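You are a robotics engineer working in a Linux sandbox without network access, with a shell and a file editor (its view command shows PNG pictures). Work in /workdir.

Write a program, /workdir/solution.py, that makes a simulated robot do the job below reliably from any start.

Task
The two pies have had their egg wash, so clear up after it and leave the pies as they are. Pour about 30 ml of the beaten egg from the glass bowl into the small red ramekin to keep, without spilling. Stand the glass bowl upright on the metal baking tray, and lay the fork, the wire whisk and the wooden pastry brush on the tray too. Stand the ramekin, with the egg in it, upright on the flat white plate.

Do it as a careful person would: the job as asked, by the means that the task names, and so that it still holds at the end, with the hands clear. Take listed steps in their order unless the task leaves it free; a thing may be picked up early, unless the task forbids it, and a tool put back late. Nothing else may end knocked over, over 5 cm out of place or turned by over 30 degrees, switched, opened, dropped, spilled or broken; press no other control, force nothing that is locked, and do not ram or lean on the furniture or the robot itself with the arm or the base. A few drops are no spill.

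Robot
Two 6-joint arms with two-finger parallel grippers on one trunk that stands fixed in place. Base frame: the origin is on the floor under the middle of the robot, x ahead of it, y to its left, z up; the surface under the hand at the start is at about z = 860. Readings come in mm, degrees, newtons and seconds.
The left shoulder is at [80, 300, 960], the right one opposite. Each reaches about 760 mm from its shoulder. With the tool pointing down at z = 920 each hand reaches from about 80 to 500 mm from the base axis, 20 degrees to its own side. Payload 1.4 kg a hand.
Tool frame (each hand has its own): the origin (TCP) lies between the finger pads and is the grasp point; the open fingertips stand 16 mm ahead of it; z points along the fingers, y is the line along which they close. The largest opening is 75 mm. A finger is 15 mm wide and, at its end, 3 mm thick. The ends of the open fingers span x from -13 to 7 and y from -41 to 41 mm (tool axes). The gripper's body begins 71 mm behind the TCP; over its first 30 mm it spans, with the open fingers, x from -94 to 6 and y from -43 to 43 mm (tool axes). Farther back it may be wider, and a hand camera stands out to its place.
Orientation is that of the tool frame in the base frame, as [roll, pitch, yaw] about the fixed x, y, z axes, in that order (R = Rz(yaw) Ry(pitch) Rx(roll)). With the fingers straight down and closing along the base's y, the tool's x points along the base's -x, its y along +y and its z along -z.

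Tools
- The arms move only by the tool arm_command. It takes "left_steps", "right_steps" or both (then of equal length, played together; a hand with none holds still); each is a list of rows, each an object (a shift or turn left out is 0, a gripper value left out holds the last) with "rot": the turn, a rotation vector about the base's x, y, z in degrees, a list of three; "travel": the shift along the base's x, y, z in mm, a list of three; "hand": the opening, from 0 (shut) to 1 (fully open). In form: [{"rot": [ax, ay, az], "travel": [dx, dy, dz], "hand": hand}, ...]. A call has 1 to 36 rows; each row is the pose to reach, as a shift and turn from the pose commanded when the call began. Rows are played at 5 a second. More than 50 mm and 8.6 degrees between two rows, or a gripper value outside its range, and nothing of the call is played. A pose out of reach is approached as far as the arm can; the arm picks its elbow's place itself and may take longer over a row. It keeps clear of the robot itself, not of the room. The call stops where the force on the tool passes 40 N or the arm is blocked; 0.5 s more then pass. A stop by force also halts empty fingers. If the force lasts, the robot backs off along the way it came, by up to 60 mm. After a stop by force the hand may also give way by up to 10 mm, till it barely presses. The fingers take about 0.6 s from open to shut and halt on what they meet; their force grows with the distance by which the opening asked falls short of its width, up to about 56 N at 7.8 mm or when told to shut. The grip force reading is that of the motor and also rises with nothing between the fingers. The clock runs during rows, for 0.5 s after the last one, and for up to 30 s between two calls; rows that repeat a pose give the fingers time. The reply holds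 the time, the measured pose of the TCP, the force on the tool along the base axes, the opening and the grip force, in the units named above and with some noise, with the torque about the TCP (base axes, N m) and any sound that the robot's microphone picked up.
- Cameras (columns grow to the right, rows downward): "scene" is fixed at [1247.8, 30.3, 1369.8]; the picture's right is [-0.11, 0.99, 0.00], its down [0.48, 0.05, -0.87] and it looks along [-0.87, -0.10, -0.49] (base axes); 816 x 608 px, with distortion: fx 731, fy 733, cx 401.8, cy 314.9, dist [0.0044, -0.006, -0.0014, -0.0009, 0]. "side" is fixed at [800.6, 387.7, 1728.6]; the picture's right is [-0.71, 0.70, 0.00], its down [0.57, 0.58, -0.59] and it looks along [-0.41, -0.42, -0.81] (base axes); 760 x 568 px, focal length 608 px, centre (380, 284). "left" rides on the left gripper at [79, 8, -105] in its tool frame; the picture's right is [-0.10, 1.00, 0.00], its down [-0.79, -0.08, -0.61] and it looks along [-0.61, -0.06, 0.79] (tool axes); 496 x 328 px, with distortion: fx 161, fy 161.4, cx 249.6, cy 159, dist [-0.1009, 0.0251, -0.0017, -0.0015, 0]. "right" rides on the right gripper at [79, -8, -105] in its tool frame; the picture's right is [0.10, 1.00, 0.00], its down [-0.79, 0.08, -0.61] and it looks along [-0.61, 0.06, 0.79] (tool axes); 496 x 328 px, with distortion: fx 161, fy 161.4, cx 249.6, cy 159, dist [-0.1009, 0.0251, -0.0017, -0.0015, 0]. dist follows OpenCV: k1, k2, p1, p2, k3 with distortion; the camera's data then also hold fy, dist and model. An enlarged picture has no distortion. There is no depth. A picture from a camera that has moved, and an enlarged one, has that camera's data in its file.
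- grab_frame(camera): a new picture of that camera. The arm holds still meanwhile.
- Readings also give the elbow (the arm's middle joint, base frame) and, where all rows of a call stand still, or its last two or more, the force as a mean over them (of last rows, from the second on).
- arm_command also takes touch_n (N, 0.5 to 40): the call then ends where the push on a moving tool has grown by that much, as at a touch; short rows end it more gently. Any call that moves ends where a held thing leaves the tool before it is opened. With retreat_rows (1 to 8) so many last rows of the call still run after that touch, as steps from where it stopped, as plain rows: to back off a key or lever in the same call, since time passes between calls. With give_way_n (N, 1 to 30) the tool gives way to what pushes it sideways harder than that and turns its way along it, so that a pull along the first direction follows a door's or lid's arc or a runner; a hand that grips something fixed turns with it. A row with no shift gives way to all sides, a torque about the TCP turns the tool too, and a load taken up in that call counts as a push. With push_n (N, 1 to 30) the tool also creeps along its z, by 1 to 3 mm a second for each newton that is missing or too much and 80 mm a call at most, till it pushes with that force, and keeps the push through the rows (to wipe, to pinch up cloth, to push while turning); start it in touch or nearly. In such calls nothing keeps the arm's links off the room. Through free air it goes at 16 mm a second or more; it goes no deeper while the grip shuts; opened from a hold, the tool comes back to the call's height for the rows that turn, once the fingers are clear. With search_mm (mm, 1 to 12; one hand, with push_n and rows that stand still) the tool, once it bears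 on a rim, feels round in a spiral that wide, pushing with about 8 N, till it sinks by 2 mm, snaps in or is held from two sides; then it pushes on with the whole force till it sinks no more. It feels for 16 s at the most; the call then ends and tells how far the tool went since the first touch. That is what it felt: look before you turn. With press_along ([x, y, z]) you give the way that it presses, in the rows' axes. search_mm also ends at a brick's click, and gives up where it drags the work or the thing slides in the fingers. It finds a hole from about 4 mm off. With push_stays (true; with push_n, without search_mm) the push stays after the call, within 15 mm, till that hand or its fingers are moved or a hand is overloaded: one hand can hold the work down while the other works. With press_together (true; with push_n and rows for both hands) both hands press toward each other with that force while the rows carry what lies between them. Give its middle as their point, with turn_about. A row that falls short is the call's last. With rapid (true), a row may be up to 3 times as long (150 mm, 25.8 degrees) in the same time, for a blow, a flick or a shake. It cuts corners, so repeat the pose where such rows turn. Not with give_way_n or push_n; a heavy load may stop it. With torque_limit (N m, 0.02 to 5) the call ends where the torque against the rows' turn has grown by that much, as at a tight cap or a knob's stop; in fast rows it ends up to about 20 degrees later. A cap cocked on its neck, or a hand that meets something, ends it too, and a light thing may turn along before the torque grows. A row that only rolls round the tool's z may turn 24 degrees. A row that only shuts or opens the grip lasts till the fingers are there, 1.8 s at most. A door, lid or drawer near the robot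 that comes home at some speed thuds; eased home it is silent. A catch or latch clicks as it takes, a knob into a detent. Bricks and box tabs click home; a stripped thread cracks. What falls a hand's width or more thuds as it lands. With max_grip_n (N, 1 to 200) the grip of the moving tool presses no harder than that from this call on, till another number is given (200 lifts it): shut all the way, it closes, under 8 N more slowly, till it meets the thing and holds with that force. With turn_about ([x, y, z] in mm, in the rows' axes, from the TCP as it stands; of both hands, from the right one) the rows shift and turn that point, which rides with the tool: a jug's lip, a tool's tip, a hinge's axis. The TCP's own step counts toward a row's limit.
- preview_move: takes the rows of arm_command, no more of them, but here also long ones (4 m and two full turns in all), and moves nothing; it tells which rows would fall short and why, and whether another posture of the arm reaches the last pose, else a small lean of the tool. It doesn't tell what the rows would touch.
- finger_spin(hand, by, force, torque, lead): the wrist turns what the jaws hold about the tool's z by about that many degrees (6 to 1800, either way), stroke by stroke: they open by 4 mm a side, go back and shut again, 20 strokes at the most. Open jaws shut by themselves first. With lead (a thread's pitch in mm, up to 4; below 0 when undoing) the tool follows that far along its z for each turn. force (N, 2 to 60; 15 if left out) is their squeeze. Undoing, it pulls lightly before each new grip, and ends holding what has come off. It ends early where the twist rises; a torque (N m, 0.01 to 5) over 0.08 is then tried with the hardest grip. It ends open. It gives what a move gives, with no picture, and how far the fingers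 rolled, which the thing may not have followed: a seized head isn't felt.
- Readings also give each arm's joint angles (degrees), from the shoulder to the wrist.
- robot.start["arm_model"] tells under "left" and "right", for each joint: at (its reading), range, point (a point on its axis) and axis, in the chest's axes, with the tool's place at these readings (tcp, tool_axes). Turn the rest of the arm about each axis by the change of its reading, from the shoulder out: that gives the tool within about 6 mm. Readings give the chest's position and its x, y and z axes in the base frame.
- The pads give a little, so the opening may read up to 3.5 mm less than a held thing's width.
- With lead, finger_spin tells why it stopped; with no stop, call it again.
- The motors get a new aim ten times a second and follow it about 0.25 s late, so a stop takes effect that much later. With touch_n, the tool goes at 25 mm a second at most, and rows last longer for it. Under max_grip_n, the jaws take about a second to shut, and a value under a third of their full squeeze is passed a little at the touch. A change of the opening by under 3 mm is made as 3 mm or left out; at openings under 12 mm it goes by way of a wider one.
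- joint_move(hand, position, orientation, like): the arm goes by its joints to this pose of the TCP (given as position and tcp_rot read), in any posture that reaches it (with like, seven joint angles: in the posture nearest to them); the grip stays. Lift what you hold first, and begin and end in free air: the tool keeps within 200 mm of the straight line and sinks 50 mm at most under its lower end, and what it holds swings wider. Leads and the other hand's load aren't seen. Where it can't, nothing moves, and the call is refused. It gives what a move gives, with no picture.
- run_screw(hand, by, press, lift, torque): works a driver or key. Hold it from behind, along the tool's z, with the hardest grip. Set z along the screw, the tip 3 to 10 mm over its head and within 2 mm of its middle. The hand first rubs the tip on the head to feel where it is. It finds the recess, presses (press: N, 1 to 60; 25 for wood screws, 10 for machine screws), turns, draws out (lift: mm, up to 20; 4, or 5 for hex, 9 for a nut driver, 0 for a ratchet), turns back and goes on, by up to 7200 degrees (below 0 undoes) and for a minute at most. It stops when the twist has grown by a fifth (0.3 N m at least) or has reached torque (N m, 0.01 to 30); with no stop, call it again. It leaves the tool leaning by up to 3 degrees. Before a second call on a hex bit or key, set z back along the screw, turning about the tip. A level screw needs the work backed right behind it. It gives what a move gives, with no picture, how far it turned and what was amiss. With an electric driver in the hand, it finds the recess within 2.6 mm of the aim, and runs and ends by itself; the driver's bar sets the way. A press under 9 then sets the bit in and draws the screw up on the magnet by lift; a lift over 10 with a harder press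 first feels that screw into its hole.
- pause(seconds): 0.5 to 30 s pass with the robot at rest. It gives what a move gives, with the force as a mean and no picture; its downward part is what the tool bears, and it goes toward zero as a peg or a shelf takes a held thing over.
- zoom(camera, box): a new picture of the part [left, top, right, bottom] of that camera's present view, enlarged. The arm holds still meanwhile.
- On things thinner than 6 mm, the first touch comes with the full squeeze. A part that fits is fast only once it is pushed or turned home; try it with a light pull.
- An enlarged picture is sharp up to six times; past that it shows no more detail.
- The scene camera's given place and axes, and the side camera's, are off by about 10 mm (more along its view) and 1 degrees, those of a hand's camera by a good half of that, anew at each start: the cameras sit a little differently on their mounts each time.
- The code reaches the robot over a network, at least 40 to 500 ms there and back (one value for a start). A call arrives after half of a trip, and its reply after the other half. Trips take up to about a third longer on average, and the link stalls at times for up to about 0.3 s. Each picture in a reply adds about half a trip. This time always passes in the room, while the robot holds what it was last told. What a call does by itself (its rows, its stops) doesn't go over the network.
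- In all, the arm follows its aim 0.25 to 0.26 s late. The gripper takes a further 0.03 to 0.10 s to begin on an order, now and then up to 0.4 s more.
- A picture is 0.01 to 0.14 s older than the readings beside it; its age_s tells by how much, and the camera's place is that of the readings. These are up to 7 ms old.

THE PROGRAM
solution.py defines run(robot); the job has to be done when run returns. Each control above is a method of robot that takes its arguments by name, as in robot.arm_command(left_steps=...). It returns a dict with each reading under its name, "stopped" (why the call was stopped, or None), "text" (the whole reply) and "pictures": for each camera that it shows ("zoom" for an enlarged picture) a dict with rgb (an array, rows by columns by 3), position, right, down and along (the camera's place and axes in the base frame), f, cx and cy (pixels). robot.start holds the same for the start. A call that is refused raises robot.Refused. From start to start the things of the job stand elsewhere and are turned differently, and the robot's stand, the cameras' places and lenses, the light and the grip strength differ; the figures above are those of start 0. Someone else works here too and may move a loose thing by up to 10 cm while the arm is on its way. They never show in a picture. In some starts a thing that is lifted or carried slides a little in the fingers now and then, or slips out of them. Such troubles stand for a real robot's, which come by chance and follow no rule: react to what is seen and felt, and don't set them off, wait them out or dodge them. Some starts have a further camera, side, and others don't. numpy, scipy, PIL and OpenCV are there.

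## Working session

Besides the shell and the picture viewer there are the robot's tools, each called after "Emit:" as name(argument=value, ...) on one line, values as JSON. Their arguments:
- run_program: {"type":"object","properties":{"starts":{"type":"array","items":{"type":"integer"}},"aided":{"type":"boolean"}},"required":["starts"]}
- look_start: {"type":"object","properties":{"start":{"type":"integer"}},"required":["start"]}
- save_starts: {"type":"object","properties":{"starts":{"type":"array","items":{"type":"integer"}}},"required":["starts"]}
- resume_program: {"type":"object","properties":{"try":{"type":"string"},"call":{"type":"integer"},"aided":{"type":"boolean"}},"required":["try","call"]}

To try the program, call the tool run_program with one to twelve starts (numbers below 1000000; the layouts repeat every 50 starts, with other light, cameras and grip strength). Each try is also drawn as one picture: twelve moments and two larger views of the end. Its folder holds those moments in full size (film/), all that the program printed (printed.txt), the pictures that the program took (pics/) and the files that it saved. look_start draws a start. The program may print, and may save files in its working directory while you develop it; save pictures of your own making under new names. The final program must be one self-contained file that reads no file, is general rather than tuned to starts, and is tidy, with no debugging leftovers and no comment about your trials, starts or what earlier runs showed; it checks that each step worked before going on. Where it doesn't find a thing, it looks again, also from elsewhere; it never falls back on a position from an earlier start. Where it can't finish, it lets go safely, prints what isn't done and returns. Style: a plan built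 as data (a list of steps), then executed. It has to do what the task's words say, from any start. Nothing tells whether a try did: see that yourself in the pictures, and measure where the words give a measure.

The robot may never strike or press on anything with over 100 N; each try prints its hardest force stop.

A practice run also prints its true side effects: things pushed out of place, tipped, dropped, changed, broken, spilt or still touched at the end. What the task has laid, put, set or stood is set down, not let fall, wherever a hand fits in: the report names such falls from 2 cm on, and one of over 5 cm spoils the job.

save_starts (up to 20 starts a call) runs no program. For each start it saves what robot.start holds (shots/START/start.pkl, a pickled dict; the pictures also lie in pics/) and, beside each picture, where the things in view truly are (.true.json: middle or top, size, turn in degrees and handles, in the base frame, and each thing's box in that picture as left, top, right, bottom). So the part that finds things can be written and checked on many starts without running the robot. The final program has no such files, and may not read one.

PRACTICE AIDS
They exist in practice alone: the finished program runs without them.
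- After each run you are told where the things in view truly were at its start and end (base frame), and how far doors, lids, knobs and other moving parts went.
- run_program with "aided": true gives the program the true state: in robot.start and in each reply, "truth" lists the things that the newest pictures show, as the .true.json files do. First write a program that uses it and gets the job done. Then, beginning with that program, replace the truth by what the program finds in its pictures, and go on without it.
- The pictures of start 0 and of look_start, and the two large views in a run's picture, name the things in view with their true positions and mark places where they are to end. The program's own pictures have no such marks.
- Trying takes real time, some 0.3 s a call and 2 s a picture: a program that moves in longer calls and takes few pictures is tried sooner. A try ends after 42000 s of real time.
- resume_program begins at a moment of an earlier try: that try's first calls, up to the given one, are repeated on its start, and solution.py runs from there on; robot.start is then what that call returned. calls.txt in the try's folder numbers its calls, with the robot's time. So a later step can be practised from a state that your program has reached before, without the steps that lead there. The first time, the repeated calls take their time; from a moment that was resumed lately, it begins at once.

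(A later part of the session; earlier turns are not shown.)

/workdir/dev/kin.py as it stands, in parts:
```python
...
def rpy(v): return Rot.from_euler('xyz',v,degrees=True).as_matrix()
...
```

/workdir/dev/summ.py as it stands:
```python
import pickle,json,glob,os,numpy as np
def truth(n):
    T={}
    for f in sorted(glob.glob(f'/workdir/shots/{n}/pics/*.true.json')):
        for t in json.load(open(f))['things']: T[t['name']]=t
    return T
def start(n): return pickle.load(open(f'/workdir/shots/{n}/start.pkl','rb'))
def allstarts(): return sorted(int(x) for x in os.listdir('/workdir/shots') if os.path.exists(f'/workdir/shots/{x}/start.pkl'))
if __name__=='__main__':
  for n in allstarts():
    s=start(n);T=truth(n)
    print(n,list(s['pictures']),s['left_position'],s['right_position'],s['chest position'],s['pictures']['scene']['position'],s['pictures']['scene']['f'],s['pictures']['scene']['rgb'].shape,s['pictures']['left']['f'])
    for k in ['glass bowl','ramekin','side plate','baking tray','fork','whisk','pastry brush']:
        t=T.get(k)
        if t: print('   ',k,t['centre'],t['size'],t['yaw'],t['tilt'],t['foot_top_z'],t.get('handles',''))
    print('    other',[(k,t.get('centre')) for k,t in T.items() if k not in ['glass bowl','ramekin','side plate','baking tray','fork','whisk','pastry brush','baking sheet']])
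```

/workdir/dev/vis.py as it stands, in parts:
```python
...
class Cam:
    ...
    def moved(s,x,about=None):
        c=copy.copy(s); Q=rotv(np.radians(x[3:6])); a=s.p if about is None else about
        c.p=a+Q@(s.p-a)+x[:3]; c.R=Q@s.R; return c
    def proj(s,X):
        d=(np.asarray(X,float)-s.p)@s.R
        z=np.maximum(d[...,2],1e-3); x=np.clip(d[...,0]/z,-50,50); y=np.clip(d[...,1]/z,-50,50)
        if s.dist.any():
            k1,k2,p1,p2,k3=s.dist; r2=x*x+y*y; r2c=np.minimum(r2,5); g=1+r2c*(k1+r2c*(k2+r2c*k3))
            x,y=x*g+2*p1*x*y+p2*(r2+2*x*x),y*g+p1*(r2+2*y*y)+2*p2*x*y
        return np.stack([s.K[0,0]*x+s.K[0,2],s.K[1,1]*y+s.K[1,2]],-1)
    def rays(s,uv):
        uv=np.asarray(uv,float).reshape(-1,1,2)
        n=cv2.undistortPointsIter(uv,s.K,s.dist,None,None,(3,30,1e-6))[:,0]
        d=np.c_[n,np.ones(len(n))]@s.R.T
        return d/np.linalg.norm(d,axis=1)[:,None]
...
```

View /workdir/view/m.jpg

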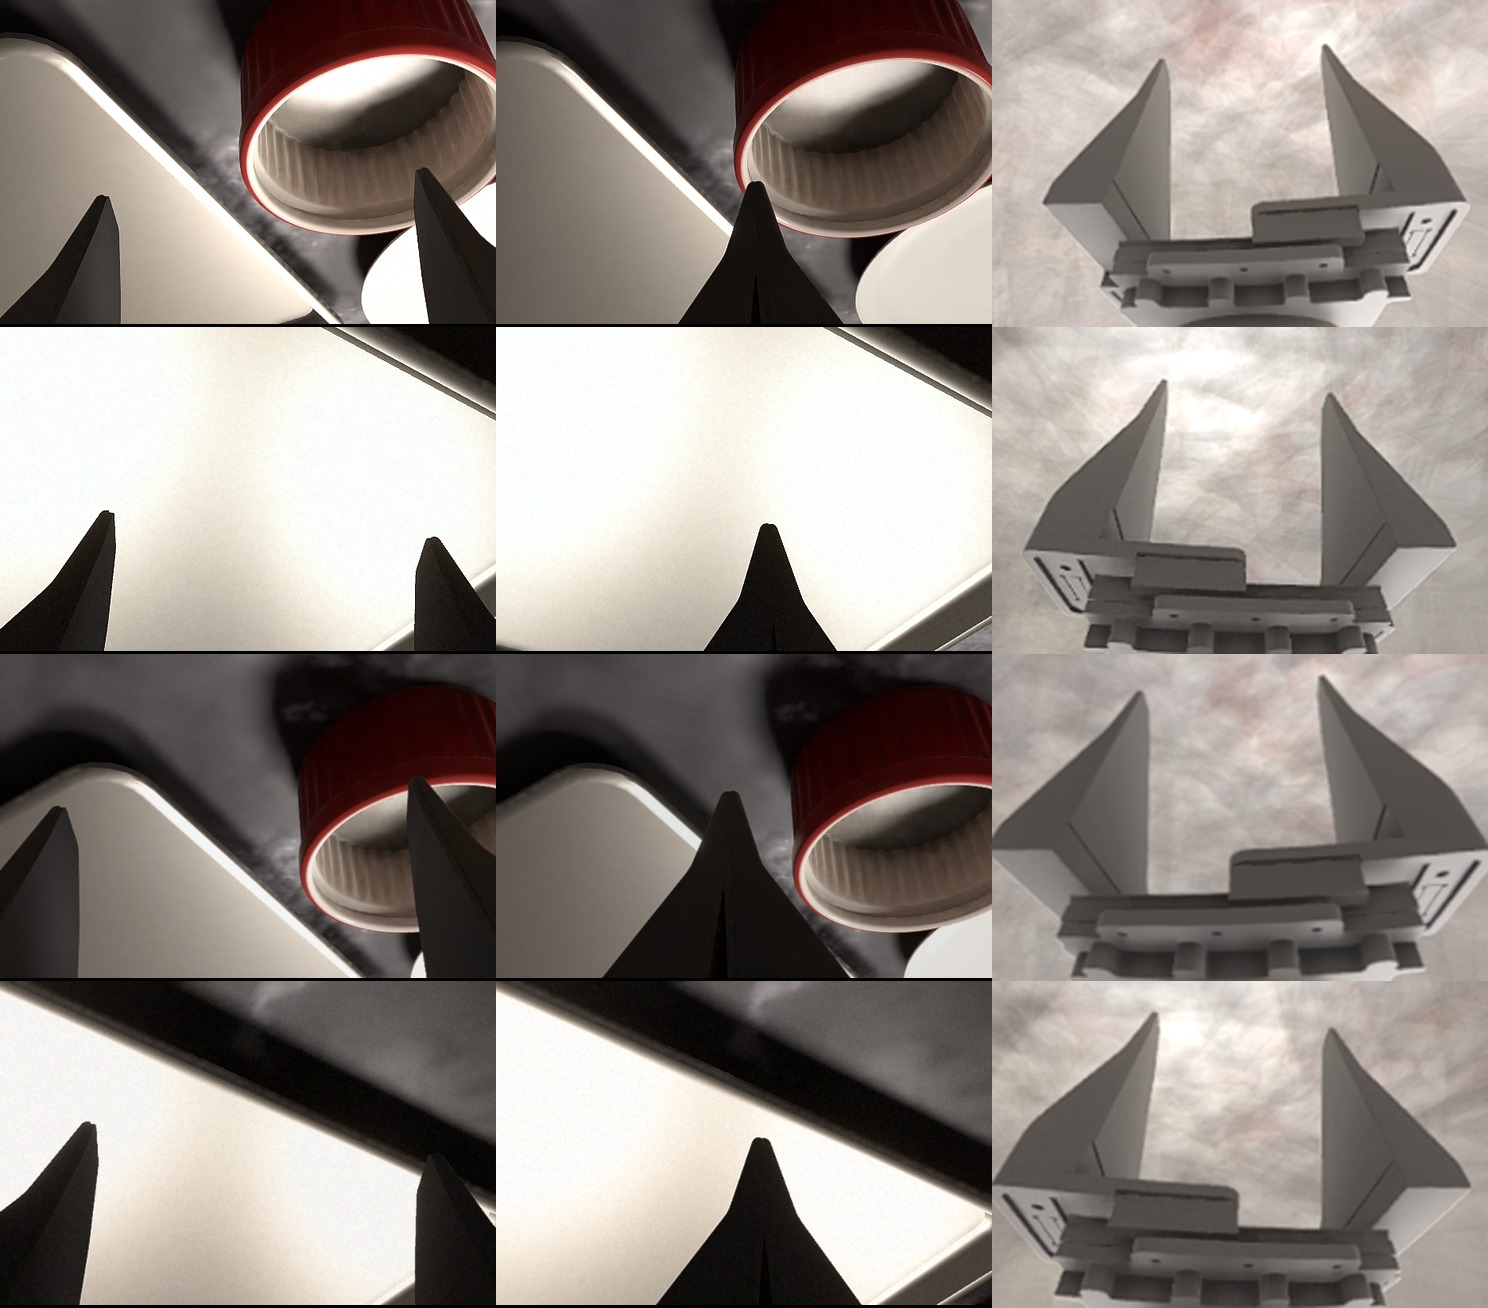

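```bash
cd /workdir/dev; cat > tips.py <<'E'
from vis import *; import pickle
np.set_printoptions(suppress=True,linewidth=200,precision=1)
fit={(0,'left'):(8.3,-.2,-6.9,.27,.22,-.16),(0,'right'):(11.8,-4.3,-1.2,-.04,-.17,.27),(1,'left'):(-1.9,-5.6,7.1,.07,.6,.12),(1,'right'):(-2.8,-2.3,6,-.16,-.15,.29),(16,'left'):(-8.1,4.6,.6,.29,-.15,-.12),(16,'right'):(-.2,-.3,.4,.05,-.24,-.04)}
for n in (0,1,16):
    L=pickle.load(open(f'../runs/006_start{n}/log.pkl','rb'))
    for h in ('left','right'):
        ls=[l for l in L if l['tag']=='pose' and l['cam']==h]
        c=Cam(ls[0]['pic'])
        mp=np.mean([l['R'].T@(l['pic']['position']-l['p']) for l in ls],0); mR=Rot.from_matrix([l['R'].T@Cam(l['pic']).R for l in ls]).mean().as_matrix()
        c.p=mp;c.R=mR
        c=c.moved(np.array(fit[n,h]))
        g=np.log(np.array([l['pic']['rgb'].mean(2) for l in ls])+5).mean(0).astype(np.float32)
        G=cv2.resize(g,None,fx=4,fy=4,interpolation=cv2.INTER_CUBIC)[400:1000,400:1600]
        th=(np.percentile(G,12)+np.percentile(G,70))/2
        m=(G<th).astype(np.uint8)
        cs=sorted(cv2.findContours(m,cv2.RETR_EXTERNAL,cv2.CHAIN_APPROX_NONE)[0],key=len)[-1]
        P=(cs[:,0]+400+.5)/4-.5
        mid=c.proj([0,0,16])[0]
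        o=[]
        for sg in (-1,1):
            Q=P[(P[:,0]-mid)*sg>0]; t=Q[Q[:,1]<Q[:,1].min()+.8].mean(0)
            d=c.rays(t)[0]; o.append(c.p+d*(16-c.p[2])/d[2])
        print(n,h,mp,o,o[1][1]-o[0][1])
        if n==0:
            A=(cv2.approxPolyDP(cs,4,True)[:,0]+400.5)/4-.5
            for a in A:
                d=c.rays(a)[0];sg=np.sign(a[0]-mid)
                if a[1]<232: print('    ',a,'x=6:',c.p+d*(6-c.p[0])/d[0],'pad:',c.p+d*(sg*37.5-c.p[1])/d[1],'z=-71',c.p+d*(-71-c.p[2])/d[2])
E
python3 tips.py
```

```text
0 left [  80.     7.3 -106.1] [array([  4.7, -40.5,  16. ]), array([ 5.3, 39.2, 16. ])] 79.7293599755593
     [363.4 220.4] x=6: [  6.   61.5 -67.9] pad: [ 42.3  37.5 -87.8] z=-71 [ 11.7  57.7 -71. ]
     [346.9 193.6] x=6: [  6.   60.8 -48.7] pad: [ 41.6  37.5 -76.6] z=-71 [ 34.5  42.2 -71. ]
     [307.4 160.1] x=6: [  6.   45.2 -12.4] pad: [ 22.7  37.5 -32.8] z=-71 [ 53.9  23.  -71. ]
     [292.1 142.4] x=6: [ 6.  38.6 15.5] pad: [ 8.9 37.5 10.9] z=-71 [ 61.4  17.4 -71. ]
     [292.4 166.9] x=6: [  6.   31.7 -19.2] pad: [-13.2  37.5   2.7] z=-71 [ 51.4  18.1 -71. ]
     [299.4 218.4] x=6: [  6.   27.  -63.3] pad: [-37.3  37.5 -37.1] z=-71 [ 18.7  23.9 -71. ]
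     [261.4 221.1] x=6: [  6.    5.6 -63.5] pad: [ 1803.6    37.5 -1145. ] z=-71 [ 18.4   5.8 -71. ]
     [257.4 222.6] x=6: [  6.    3.3 -64.3] pad: [ 757.3   37.5 -509. ] z=-71 [ 17.2   3.8 -71. ]
     [255.4 224.6] x=6: [  6.    2.2 -65.5] pad: [ 600.3   37.5 -408.8] z=-71 [ 15.5   2.7 -71. ]
     [213.9 165.4] x=6: [  6.  -31.3 -10.5] pad: [ -7.4 -37.5   6.2] z=-71 [ 54.6  -8.6 -71. ]
     [211.9 152.6] x=6: [  6.  -36.7   8.6] pad: [  4.5 -37.5  10.8] z=-71 [ 59.8  -8.1 -71. ]
     [212.9 167.6] x=6: [  6.  -31.6 -13.3] pad: [ -6.6 -37.5   1.9] z=-71 [ 53.6  -9.2 -71. ]
     [211.9 168.4] x=6: [  6.  -32.3 -14.2] pad: [ -4.9 -37.5  -1. ] z=-71 [ 53.3  -9.7 -71. ]
     [210.6 160.6] x=6: [  6.  -35.4  -3.6] pad: [  2.  -37.5   1.7] z=-71 [ 56.7  -9.3 -71. ]
     [208.9 159.6] x=6: [  6.  -37.4  -1.9] pad: [  5.7 -37.5  -1.6] z=-71 [ 57.1  -9.7 -71. ]
     [211.4 150.4] x=6: [  6.  -38.   12.4] pad: [  6.8 -37.5  11.2] z=-71 [ 60.7  -8.  -71. ]
     [209.4 149.4] x=6: [  6.  -40.3  14.5] pad: [ 10.9 -37.5   6.8] z=-71 [ 61.2  -8.6 -71. ]
     [197.1 167.9] x=6: [  6.  -45.3 -12.3] pad: [ 18.3 -37.5 -27.3] z=-71 [ 54.  -14.8 -71. ]
     [155.1 211.6] x=6: [  6.  -63.1 -54.4] pad: [ 36.  -37.5 -75.8] z=-71 [ 29.3 -43.3 -71. ]
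     [150.1 221.9] x=6: [  6.  -62.9 -62. ] pad: [ 35.9 -37.5 -80.5] z=-71 [ 20.6 -50.5 -71. ]
     [151.9 223.1] x=6: [  6.  -61.3 -62.8] pad: [ 34.6 -37.5 -80.3] z=-71 [ 19.4 -50.2 -71. ]
     [179.4 222.9] x=6: [  6.  -43.1 -62.9] pad: [ 15.2 -37.5 -68.5] z=-71 [ 19.3 -35.  -71. ]
     [184.9 230.4] x=6: [  6.  -38.1 -67.7] pad: [  7.1 -37.5 -68.3] z=-71 [ 11.9 -34.8 -71. ]
     [337.4 226.9] x=6: [  6.   45.9 -70.2] pad: [ 23.8  37.5 -79.5] z=-71 [  7.5  45.2 -71. ]
     [335.1 227.6] x=6: [  6.   44.6 -70.5] pad: [ 21.5  37.5 -78.5] z=-71 [  6.9  44.1 -71. ]
     [311.6 230.4] x=6: [  6.   31.8 -70.9] pad: [-12.8  37.5 -61.3] z=-71 [  6.1  31.8 -71. ]
     [317.9 228.4] x=6: [  6.   35.4 -70.1] pad: [ -0.1  37.5 -66.9] z=-71 [  7.7  34.8 -71. ]
     [319.4 225.9] x=6: [  6.   36.6 -68.7] pad: [  3.6  37.5 -67.5] z=-71 [ 10.2  35.1 -71. ]
     [325.6 224.4] x=6: [  6.   40.2 -68.2] pad: [ 12.8  37.5 -71.9] z=-71 [ 11.2  38.2 -71. ]
0 right [  78.4   -8.  -104.6] [array([  6.7, -39.6,  16. ]), array([-207.2,   44.8,   16. ])] 84.34812702199307
     [140.6 231.6] x=6: [  6.  -62.2 -66.3] pad: [ 47.7 -37.5 -85.9] z=-71 [ 16.  -56.3 -71. ]
     [249.1 231.4] x=6: [  6.   -4.8 -61.8] pad: [ 370.9  -37.5 -252.3] z=-71 [ 23.6  -6.4 -71. ]
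     [205.1 228.4] x=6: [  6.  -28.9 -61.5] pad: [-37.9 -37.5 -38.4] z=-71 [ 24.1 -25.3 -71. ]
     [203.4 226.9] x=6: [  6.  -30.  -60.7] pad: [-29.8 -37.5 -41.5] z=-71 [ 25.3 -26.  -71. ]
     [208.9 190.9] x=6: [  6.  -31.8 -34.9] pad: [-18.6 -37.5 -14.2] z=-71 [ 48.9 -21.9 -71. ]
     [208.6 186.9] x=6: [  6.  -32.7 -31.4] pad: [-14.1 -37.5 -13.6] z=-71 [ 50.9 -21.8 -71. ]
     [207.4 191.4] x=6: [  6.  -32.7 -35.4] pad: [-13.8 -37.5 -18.9] z=-71 [ 48.6 -22.4 -71. ]
     [205.9 190.1] x=6: [  6.  -33.9 -34.4] pad: [ -8.  -37.5 -22.5] z=-71 [ 49.2 -22.8 -71. ]
     [206.9 174.1] x=6: [  6.  -36.3 -19.1] pad: [  2.  -37.5 -14.9] z=-71 [ 56.4 -22.  -71. ]
     [204.9 168.1] x=6: [  6.  -39.2 -12.6] pad: [ 11.4 -37.5 -18.6] z=-71 [ 58.8 -22.4 -71. ]
     [212.4 147.1] x=6: [  6.  -38.7  16.5] pad: [  9.8 -37.5  11. ] z=-71 [ 66.3 -19.8 -71. ]
     [211.1 146.4] x=6: [  6.  -40.   17.6] pad: [ 13.7 -37.5   6.3] z=-71 [ 66.5 -20.1 -71. ]
     [197.9 164.6] x=6: [  6.  -45.5  -9.2] pad: [ 26.3 -37.5 -32.5] z=-71 [ 59.9 -24.3 -71. ]
     [156.1 203.4] x=6: [  6.  -61.7 -47.9] pad: [ 47.3 -37.5 -76.3] z=-71 [ 39.6 -42.  -71. ]Traceback (most recent call last):
  File "/workdir/dev/tips.py", line 21, in <module>
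    Q=P[(P[:,0]-mid)*sg>0]; t=Q[Q[:,1]<Q[:,1].min()+.8].mean(0)
                                       ~~~~~~~~~~^^
    return umr_minimum(a, axis, None, out, keepdims, initial, where)
ValueError: zero-size array to reduction operation minimum which has no identity
```

```bash
mkdir -p /workdir/src; cd /workdir/src; cat > p1_base.py <<'E'
"""Clear up after an egg wash.

Pours 30 ml of egg from the glass bowl into the ramekin, puts bowl, fork, whisk and brush on the
baking tray and stands the ramekin on the plate. Lengths are in mm, angles in degrees, and poses
are 4 x 4 matrices in the base frame.
"""
import copy
from dataclasses import dataclass

import cv2
import numpy as np
from scipy import ndimage, optimize
from scipy.spatial.transform import Rotation

TABLE_Z = 860.0
UP = np.array([0.0, 0.0, 1.0])


class Failure(Exception):
    """A step did not work."""


# ---------------------------------------------------------------------------------------------
# Poses
# ---------------------------------------------------------------------------------------------

def shift(x=0.0, y=0.0, z=0.0):
    x, y, z = np.broadcast_arrays(x, y, z)
    T = np.tile(np.eye(4), x.shape + (1, 1))
    T[..., 0, 3], T[..., 1, 3], T[..., 2, 3] = x, y, z
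    return T


def turn(axis, degrees):
    a = np.radians(degrees)
    i, j = {"x": (1, 2), "y": (2, 0), "z": (0, 1)}[axis]
    T = np.tile(np.eye(4), np.shape(a) + (1, 1))
    T[..., i, i] = T[..., j, j] = np.cos(a)
    T[..., j, i], T[..., i, j] = np.sin(a), -np.sin(a)
    return T


def twist(six):
    """The pose of a shift (first three values) and a rotation vector (last three)."""
    six = np.array(six, float)
    T = shift(six[..., 0], six[..., 1], six[..., 2])
    T[..., :3, :3] = Rotation.from_rotvec(six[..., 3:], degrees=True).as_matrix()
    return T


def inverse(T):
    return np.linalg.inv(T)


def place(T):
    return T[..., :3, 3]


def apply(T, points):
    points = np.asarray(points, float)
    if points.ndim == 1:
        return T[..., :3, :3] @ points + place(T)
    return points @ np.swapaxes(T[..., :3, :3], -1, -2) + place(T)[..., None, :]


def difference(A, B):
    """The shift and the rotation vector, in base axes, that lead from pose A to pose B."""
    rotation = Rotation.from_matrix(B[:3, :3] @ A[:3, :3].T)
    return np.r_[place(B) - place(A), rotation.as_rotvec(degrees=True)]


def nudged(T, six):
    """Pose T after a shift and a turn about its own origin, both in base axes."""
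    moved = twist(six)
    moved[..., :3, :3] = moved[..., :3, :3] @ T[:3, :3]
    moved[..., :3, 3] += place(T)
    return moved


def straight(A, B, stride, swing):
    """Poses on the straight way from A to B, at most stride mm and swing degrees apart."""
    six = difference(A, B)
    count = int(np.ceil(max(length(six[:3]) / stride, length(six[3:]) / swing, 1)))
    return list(nudged(A, np.outer(np.arange(1, count + 1) / count, six)))


def length(v):
    return np.linalg.norm(v, axis=-1)


def unit(v):
    return v / np.maximum(length(v), 1e-9)[..., None]


def heading(v):
    return np.degrees(np.arctan2(v[..., 1], v[..., 0]))


def lean(T):
    """How far the z axis of a pose is from the vertical."""
    return np.degrees(np.arccos(np.clip(T[..., 2, 2], -1, 1)))


def ring(radius, z, count=72):
    a = np.arange(count) * 2 * np.pi / count
    return np.c_[radius * np.cos(a), radius * np.sin(a), np.full(count, z)]


def combinations(*values):
    """Flat arrays that together run through every combination of the given values."""
    return [a.ravel().astype(float) for a in np.meshgrid(*values, indexing="ij")]


# ---------------------------------------------------------------------------------------------
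# Pictures
# ---------------------------------------------------------------------------------------------

class View:
    """A picture with its lens and the pose of its camera."""

    def __init__(self, picture):
        self.rgb = np.ascontiguousarray(picture["rgb"])
        self.size = np.array(self.rgb.shape[1::-1])
        self.focal = np.array([picture["f"], picture.get("fy", picture["f"])], float)
        self.centre = np.array([picture["cx"], picture["cy"]], float)
        self.dist = np.array(picture.get("dist", np.zeros(5)), float)
        axes = np.array([picture["right"], picture["down"], picture["along"]]).T
        self.pose = shift(*picture["position"])
        self.pose[:3, :3] = Rotation.from_matrix(axes).as_matrix()
        self.clear = np.ones(self.rgb.shape[:2], np.uint8)

    def at(self, pose):
        moved = copy.copy(self)
        moved.pose = pose
        return moved

    def project(self, points):
        local = (np.asarray(points, float) - place(self.pose)) @ self.pose[:3, :3]
        depth = np.maximum(local[..., 2], 1e-3)
        x, y = np.clip(local[..., 0] / depth, -20, 20), np.clip(local[..., 1] / depth, -20, 20)
        if self.dist.any():
            k1, k2, p1, p2, k3 = self.dist
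            r2 = np.minimum(x * x + y * y, 5)
            gain = 1 + r2 * (k1 + r2 * (k2 + r2 * k3))
            x, y = (x * gain + 2 * p1 * x * y + p2 * (r2 + 2 * x * x),
                    y * gain + 2 * p2 * x * y + p1 * (r2 + 2 * y * y))
        return np.stack([x, y], -1) * self.focal + self.centre

    def local_rays(self, pixels):
        flat = ((np.asarray(pixels, float) - self.centre) / self.focal).reshape(-1, 1, 2)
        flat = cv2.undistortPointsIter(flat, np.eye(3), self.dist, None, None, (3, 30, 1e-8))
        return unit(np.c_[flat[:, 0], np.ones(len(flat))])

    def on_level(self, pixels, z):
        """Where the rays of the pixels meet the level plane at height z."""
        rays = self.local_rays(pixels) @ self.pose[:3, :3].T
        return place(self.pose) + rays * ((z - self.pose[2, 3]) / np.minimum(rays[:, 2], -1e-3))[:, None]

    def sample(self, image, pixels):
        """Values of an image of this view's size at the pixels, 0 outside of it."""
        flat = np.clip(pixels, -9, 9999).astype(np.float32).reshape(-1, 2)
        padded = np.pad(flat, ((0, 1024 - len(flat) % 1024), (0, 0))).reshape(-1, 1024, 2)
        values = cv2.remap(image, padded, None, cv2.INTER_LINEAR)
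        values = values.reshape((-1,) + image.shape[2:])[:len(flat)]
        return values.reshape(pixels.shape[:-1] + image.shape[2:])

    def shows(self, pixels):
        inside = ((pixels >= 1) & (pixels <= self.size - 2)).all(-1)
        return inside & (self.sample(self.clear, pixels) > 0)

    def hide(self, points):
        """Mark what lies behind the convex body of these points as not seen."""
        ahead = (points - place(self.pose)) @ self.pose[:3, 2] > 5
        if ahead.sum() > 2:
            outline = cv2.convexHull(np.round(self.project(points[ahead])).astype(np.int32))
            cv2.fillConvexPoly(self.clear, outline, 0)

    def log_grey(self):
        return np.log(self.rgb.astype(np.float32).mean(2) + 8)


class Grid:
    """A level raster over the counter: rows run along x, columns along y."""

    def __init__(self, low, high, step):
        self.low, self.step = np.array(low, float), step
        axes = [np.arange(low[i], high[i], step) for i in (0, 1)]
        self.xy = np.stack(np.meshgrid(*axes, indexing="ij"), -1)

    def points(self, z):
        return np.dstack([self.xy, np.full(self.xy.shape[:2], z)])

    def position(self, cell):
        return self.low + np.asarray(cell) * self.step


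def blur(image, sigma):
    return cv2.GaussianBlur(np.asarray(image, np.float32), (0, 0), sigma)


# ---------------------------------------------------------------------------------------------
# Arms
# ---------------------------------------------------------------------------------------------

SHOULDER_OFFSET, UPPER_ARM, FOREARM, FOREARM_RISE, WRIST_LINK = 20.0, 264.0, 245.0, 60.0, 74.0
WRIST_TO_TOOL = shift(166.3, 0, -43.9) @ turn("y", 90)
FINGERS_DOWN = turn("y", 180)
FULL_OPENING = 75.0
FINGER_LEAD = 16.0

# A calibration holds joint offsets, the sag of joints 2 to 5 per N m, and the misplacement of the
# arm's base and of its camera.
OFFSETS, SAG, BASE, MOUNT = slice(0, 6), slice(6, 10), slice(10, 16), slice(16, 22)
USUAL_CALIBRATION = np.r_[0, -0.5, 0, 2, 0, 0, 0.07, 0.15, 0.3, 0.7, 8, 0, 0, 0, -0.6, 0, [0] * 6]
CALIBRATION_SPREAD = np.r_[1, 1, 1, 2, 2, 2, 0.06, 0.1, 0.3, 0.4, 9, 9, 7, 0.6, 0.6, 0.6, [6] * 3, [0.5] * 3]


class Linkage:
    """The kinematics of one arm."""

    def __init__(self, model, chest):
        moving = length(np.array(model["axis"], float)) > 0.5
        self.limits = np.array(model["range"], float)[moving]
        self.sense = np.sign(model["axis"][0][2])
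        self.base = np.array([*model["point"][0][:2], model["point"][1][2]]) + np.round(chest, -1)

    def frames(self, q):
        """Poses of the six links and of the tool at the joint angles q."""
        steps = [shift(*self.base) @ turn("z", self.sense * q[..., 0]),
                 shift(SHOULDER_OFFSET) @ turn("y", q[..., 1]),
                 shift(z=UPPER_ARM) @ turn("y", q[..., 2] - 90),
                 shift(FOREARM, 0, FOREARM_RISE) @ turn("y", q[..., 3]),
                 shift(WRIST_LINK) @ turn("z", self.sense * (90 - q[..., 4])),
                 turn("x", self.sense * q[..., 5]), WRIST_TO_TOOL]
        frames = steps[:1]
        for step in steps[1:]:
            frames.append(frames[-1] @ step)
        return frames

    def tool(self, q):
        return self.frames(q)[-1]

    def angles(self, T):
        """Joint angles for tool poses, and how many degrees they keep from the nearest limit."""
        wrist = T @ inverse(WRIST_TO_TOOL)
        swing = heading(place(wrist) - self.base)
        local = turn("z", -swing) @ shift(*-self.base) @ wrist
        pitch = np.arctan2(-local[..., 2, 0], local[..., 0, 0])
        yaw = np.degrees(np.arcsin(np.clip(local[..., 1, 0], -1, 1)))
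        roll = np.degrees(np.arctan2(-local[..., 1, 2], local[..., 1, 1]))
        out = local[..., 0, 3] - SHOULDER_OFFSET - WRIST_LINK * np.cos(pitch)
        high = local[..., 2, 3] + WRIST_LINK * np.sin(pitch)
        forearm = np.hypot(FOREARM, FOREARM_RISE)
        cosine = (out ** 2 + high ** 2 - UPPER_ARM ** 2 - forearm ** 2) / (2 * UPPER_ARM * forearm)
        bend = np.arccos(np.clip(cosine, -1, 1))
        shoulder = np.degrees(np.arctan2(out, high)
                              - np.arctan2(forearm * np.sin(bend), UPPER_ARM + forearm * np.cos(bend)))
        elbow = np.degrees(bend + np.arctan2(FOREARM_RISE, FOREARM))
        q = np.stack([self.sense * swing, shoulder, elbow, np.degrees(pitch) - shoulder - elbow + 90,
                      90 - self.sense * yaw, self.sense * roll], -1)
        spare = np.minimum(q - self.limits[:, 0], self.limits[:, 1] - q).min(-1)
        return q, np.minimum(spare, np.where(cosine < 1, np.degrees(bend) / 2 - 4, -4 - 50 * (cosine - 1)))

    def weight_torques(self, q):
        """Roughly what the arm's own weight puts on joints 2 to 5, in N m."""
        f = self.frames(q)
        masses = [(1.5, (place(f[1]) + place(f[2])) / 2), (1.0, (place(f[2]) + place(f[3])) / 2),
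                  (0.45, apply(f[4], [0, 0, 40])), (1.1, apply(f[4], [58, 0, 0]))]
        axes = [f[1][..., :3, 1]] * 3 + [-self.sense * f[4][..., :3, 2]]
        levers = [sum(kg * (at - place(f[j + 1])) for kg, at in masses[j:]) for j in range(4)]
        return np.stack([9.81e-3 * (m[..., 0] * a[..., 1] - m[..., 1] * a[..., 0])
                         for m, a in zip(levers, axes)], -1)

    def joint_errors(self, q, calibration):
        errors = np.zeros(q.shape) + calibration[OFFSETS]
        errors[..., 1:5] += calibration[SAG] * self.weight_torques(q)
        return errors

    def base_error(self, calibration):
        return shift(*self.base) @ twist(calibration[BASE]) @ shift(*-self.base)

    def true_tool(self, q, calibration):
        """Where the tool truly is while the motors read q."""
        return self.base_error(calibration) @ self.tool(q + self.joint_errors(q, calibration))

    def motor_angles(self, T, calibration):
        """The motor angles that truly bring the tool to T, and their room to the limits."""
        q, spare = self.angles(inverse(self.base_error(calibration)) @ T)
        q = q - self.joint_errors(q - calibration[OFFSETS], calibration)
        stretch = (q[..., 2] - np.degrees(np.arctan2(FOREARM_RISE, FOREARM))) / 2 - 4
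        room = np.minimum(np.minimum(q - self.limits[:, 0], self.limits[:, 1] - q).min(-1), stretch)
        return q, np.minimum(room, spare + 3)
E
cd /workdir/dev; python3 - <<'E'
import sys,pickle; sys.path.insert(0,'/workdir/src')
from p1_base import *
from summ import *
from kin import rpy
np.set_printoptions(suppress=True,precision=2,linewidth=200)
s=start(0)
L=pickle.load(open('../runs/006_start0/log.pkl','rb'))
for h in('left','right'):
    k=Linkage(s['arm_model'][h],s['chest position']);print(k.base)
    E=[];Q=[];M=[]
    for l in L:
        if l['tag']=='pose' and l['cam']==h:
            T=shift(*l['p']);T[:3,:3]=l['R']
            E.append(difference(k.tool(l['q']),T)); Q.append(k.angles(T)[0]-l['q'])
            M.append(difference(np.eye(4),inverse(T)@View(l['pic']).pose))
    print(np.mean(E,0),np.std(E,0),np.abs(Q).max(0),np.mean(M,0),np.std(M,0))
    c=USUAL_CALIBRATION+CALIBRATION_SPREAD*np.random.randn(22)
    print(difference(k.true_tool(k.motor_angles(T,c)[0],c),T))
for n in (0,1,2,3,4,5):
    s=start(n)
    for h in('left','right'):
        T=shift(*s[h+'_position']);T[:3,:3]=rpy(s[h+'_tcp_rot']); print(difference(np.eye(4),inverse(T)@View(s['pictures'][h]).pose),s['pictures'][h]['dist'],s['pictures'][h]['cx'],s['pictures'][h]['f'])
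E
```

```text
[ 60. 300. 960.]
[-0.08  0.02  0.02 -0.01 -0.    0.01] [0.25 0.23 0.27 0.04 0.05 0.05] [0.08 0.12 0.23 0.13 0.08 0.11] [  79.99    7.27 -106.14  -28.4   -31.36   91.81] [0.19 0.3  0.26 0.07 0.06 0.06]
[ 0.03 -0.03  0.   -0.   -0.    0.  ]
[  60. -300.  960.]
[ 0.   -0.11 -0.03 -0.01 -0.01 -0.03] [0.24 0.25 0.3  0.04 0.05 0.05] [0.08 0.13 0.25 0.17 0.09 0.1 ] [  78.41   -8.03 -104.56  -30.53  -27.73   81.15] [0.24 0.18 0.31 0.04 0.07 0.07]
[ 0.03  0.   -0.01  0.   -0.   -0.  ]
[  79.75    7.4  -106.21  -28.4   -31.35   91.85] [-0.1   0.03 -0.   -0.    0.  ] 249.6 161.0
[  78.25   -7.97 -104.45  -30.5   -27.67   81.16] [-0.1   0.03 -0.   -0.    0.  ] 249.6 161.0
[  80.02    7.26 -106.09  -28.43  -31.47   91.72] [-0.1   0.03 -0.   -0.    0.  ] 249.6 161.0
[  78.47   -7.94 -104.71  -30.56  -27.8    81.1 ] [-0.1   0.03 -0.   -0.    0.  ] 249.6 161.0
[  80.05    7.29 -106.1   -28.51  -31.41   91.72] [-0.1   0.03 -0.   -0.    0.  ] 249.6 161.0
[  78.34   -7.99 -104.53  -30.66  -27.73   81.04] [-0.1   0.03 -0.   -0.    0.  ] 249.6 161.0
[  79.89    7.62 -106.17  -28.5   -31.44   91.74] [-0.1   0.03 -0.   -0.    0.  ] 249.6 161.0
[  78.22   -7.93 -104.38  -30.62  -27.78   81.08] [-0.1   0.03 -0.   -0.    0.  ] 249.6 161.0
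[  79.74    7.12 -106.03  -28.43  -31.26   91.78] [-0.1   0.03 -0.   -0.    0.  ] 249.6 161.0
[  78.25   -7.95 -104.55  -30.56  -27.69   81.14] [-0.1   0.03 -0.   -0.    0.  ] 249.6 161.0
[  79.83    7.28 -106.2   -28.33  -31.39   91.77] [-0.1   0.03 -0.   -0.    0.  ] 249.6 161.0
[  78.27   -8.15 -104.35  -30.56  -27.74   81.15] [-0.1   0.03 -0.   -0.    0.  ] 249.6 161.0
```

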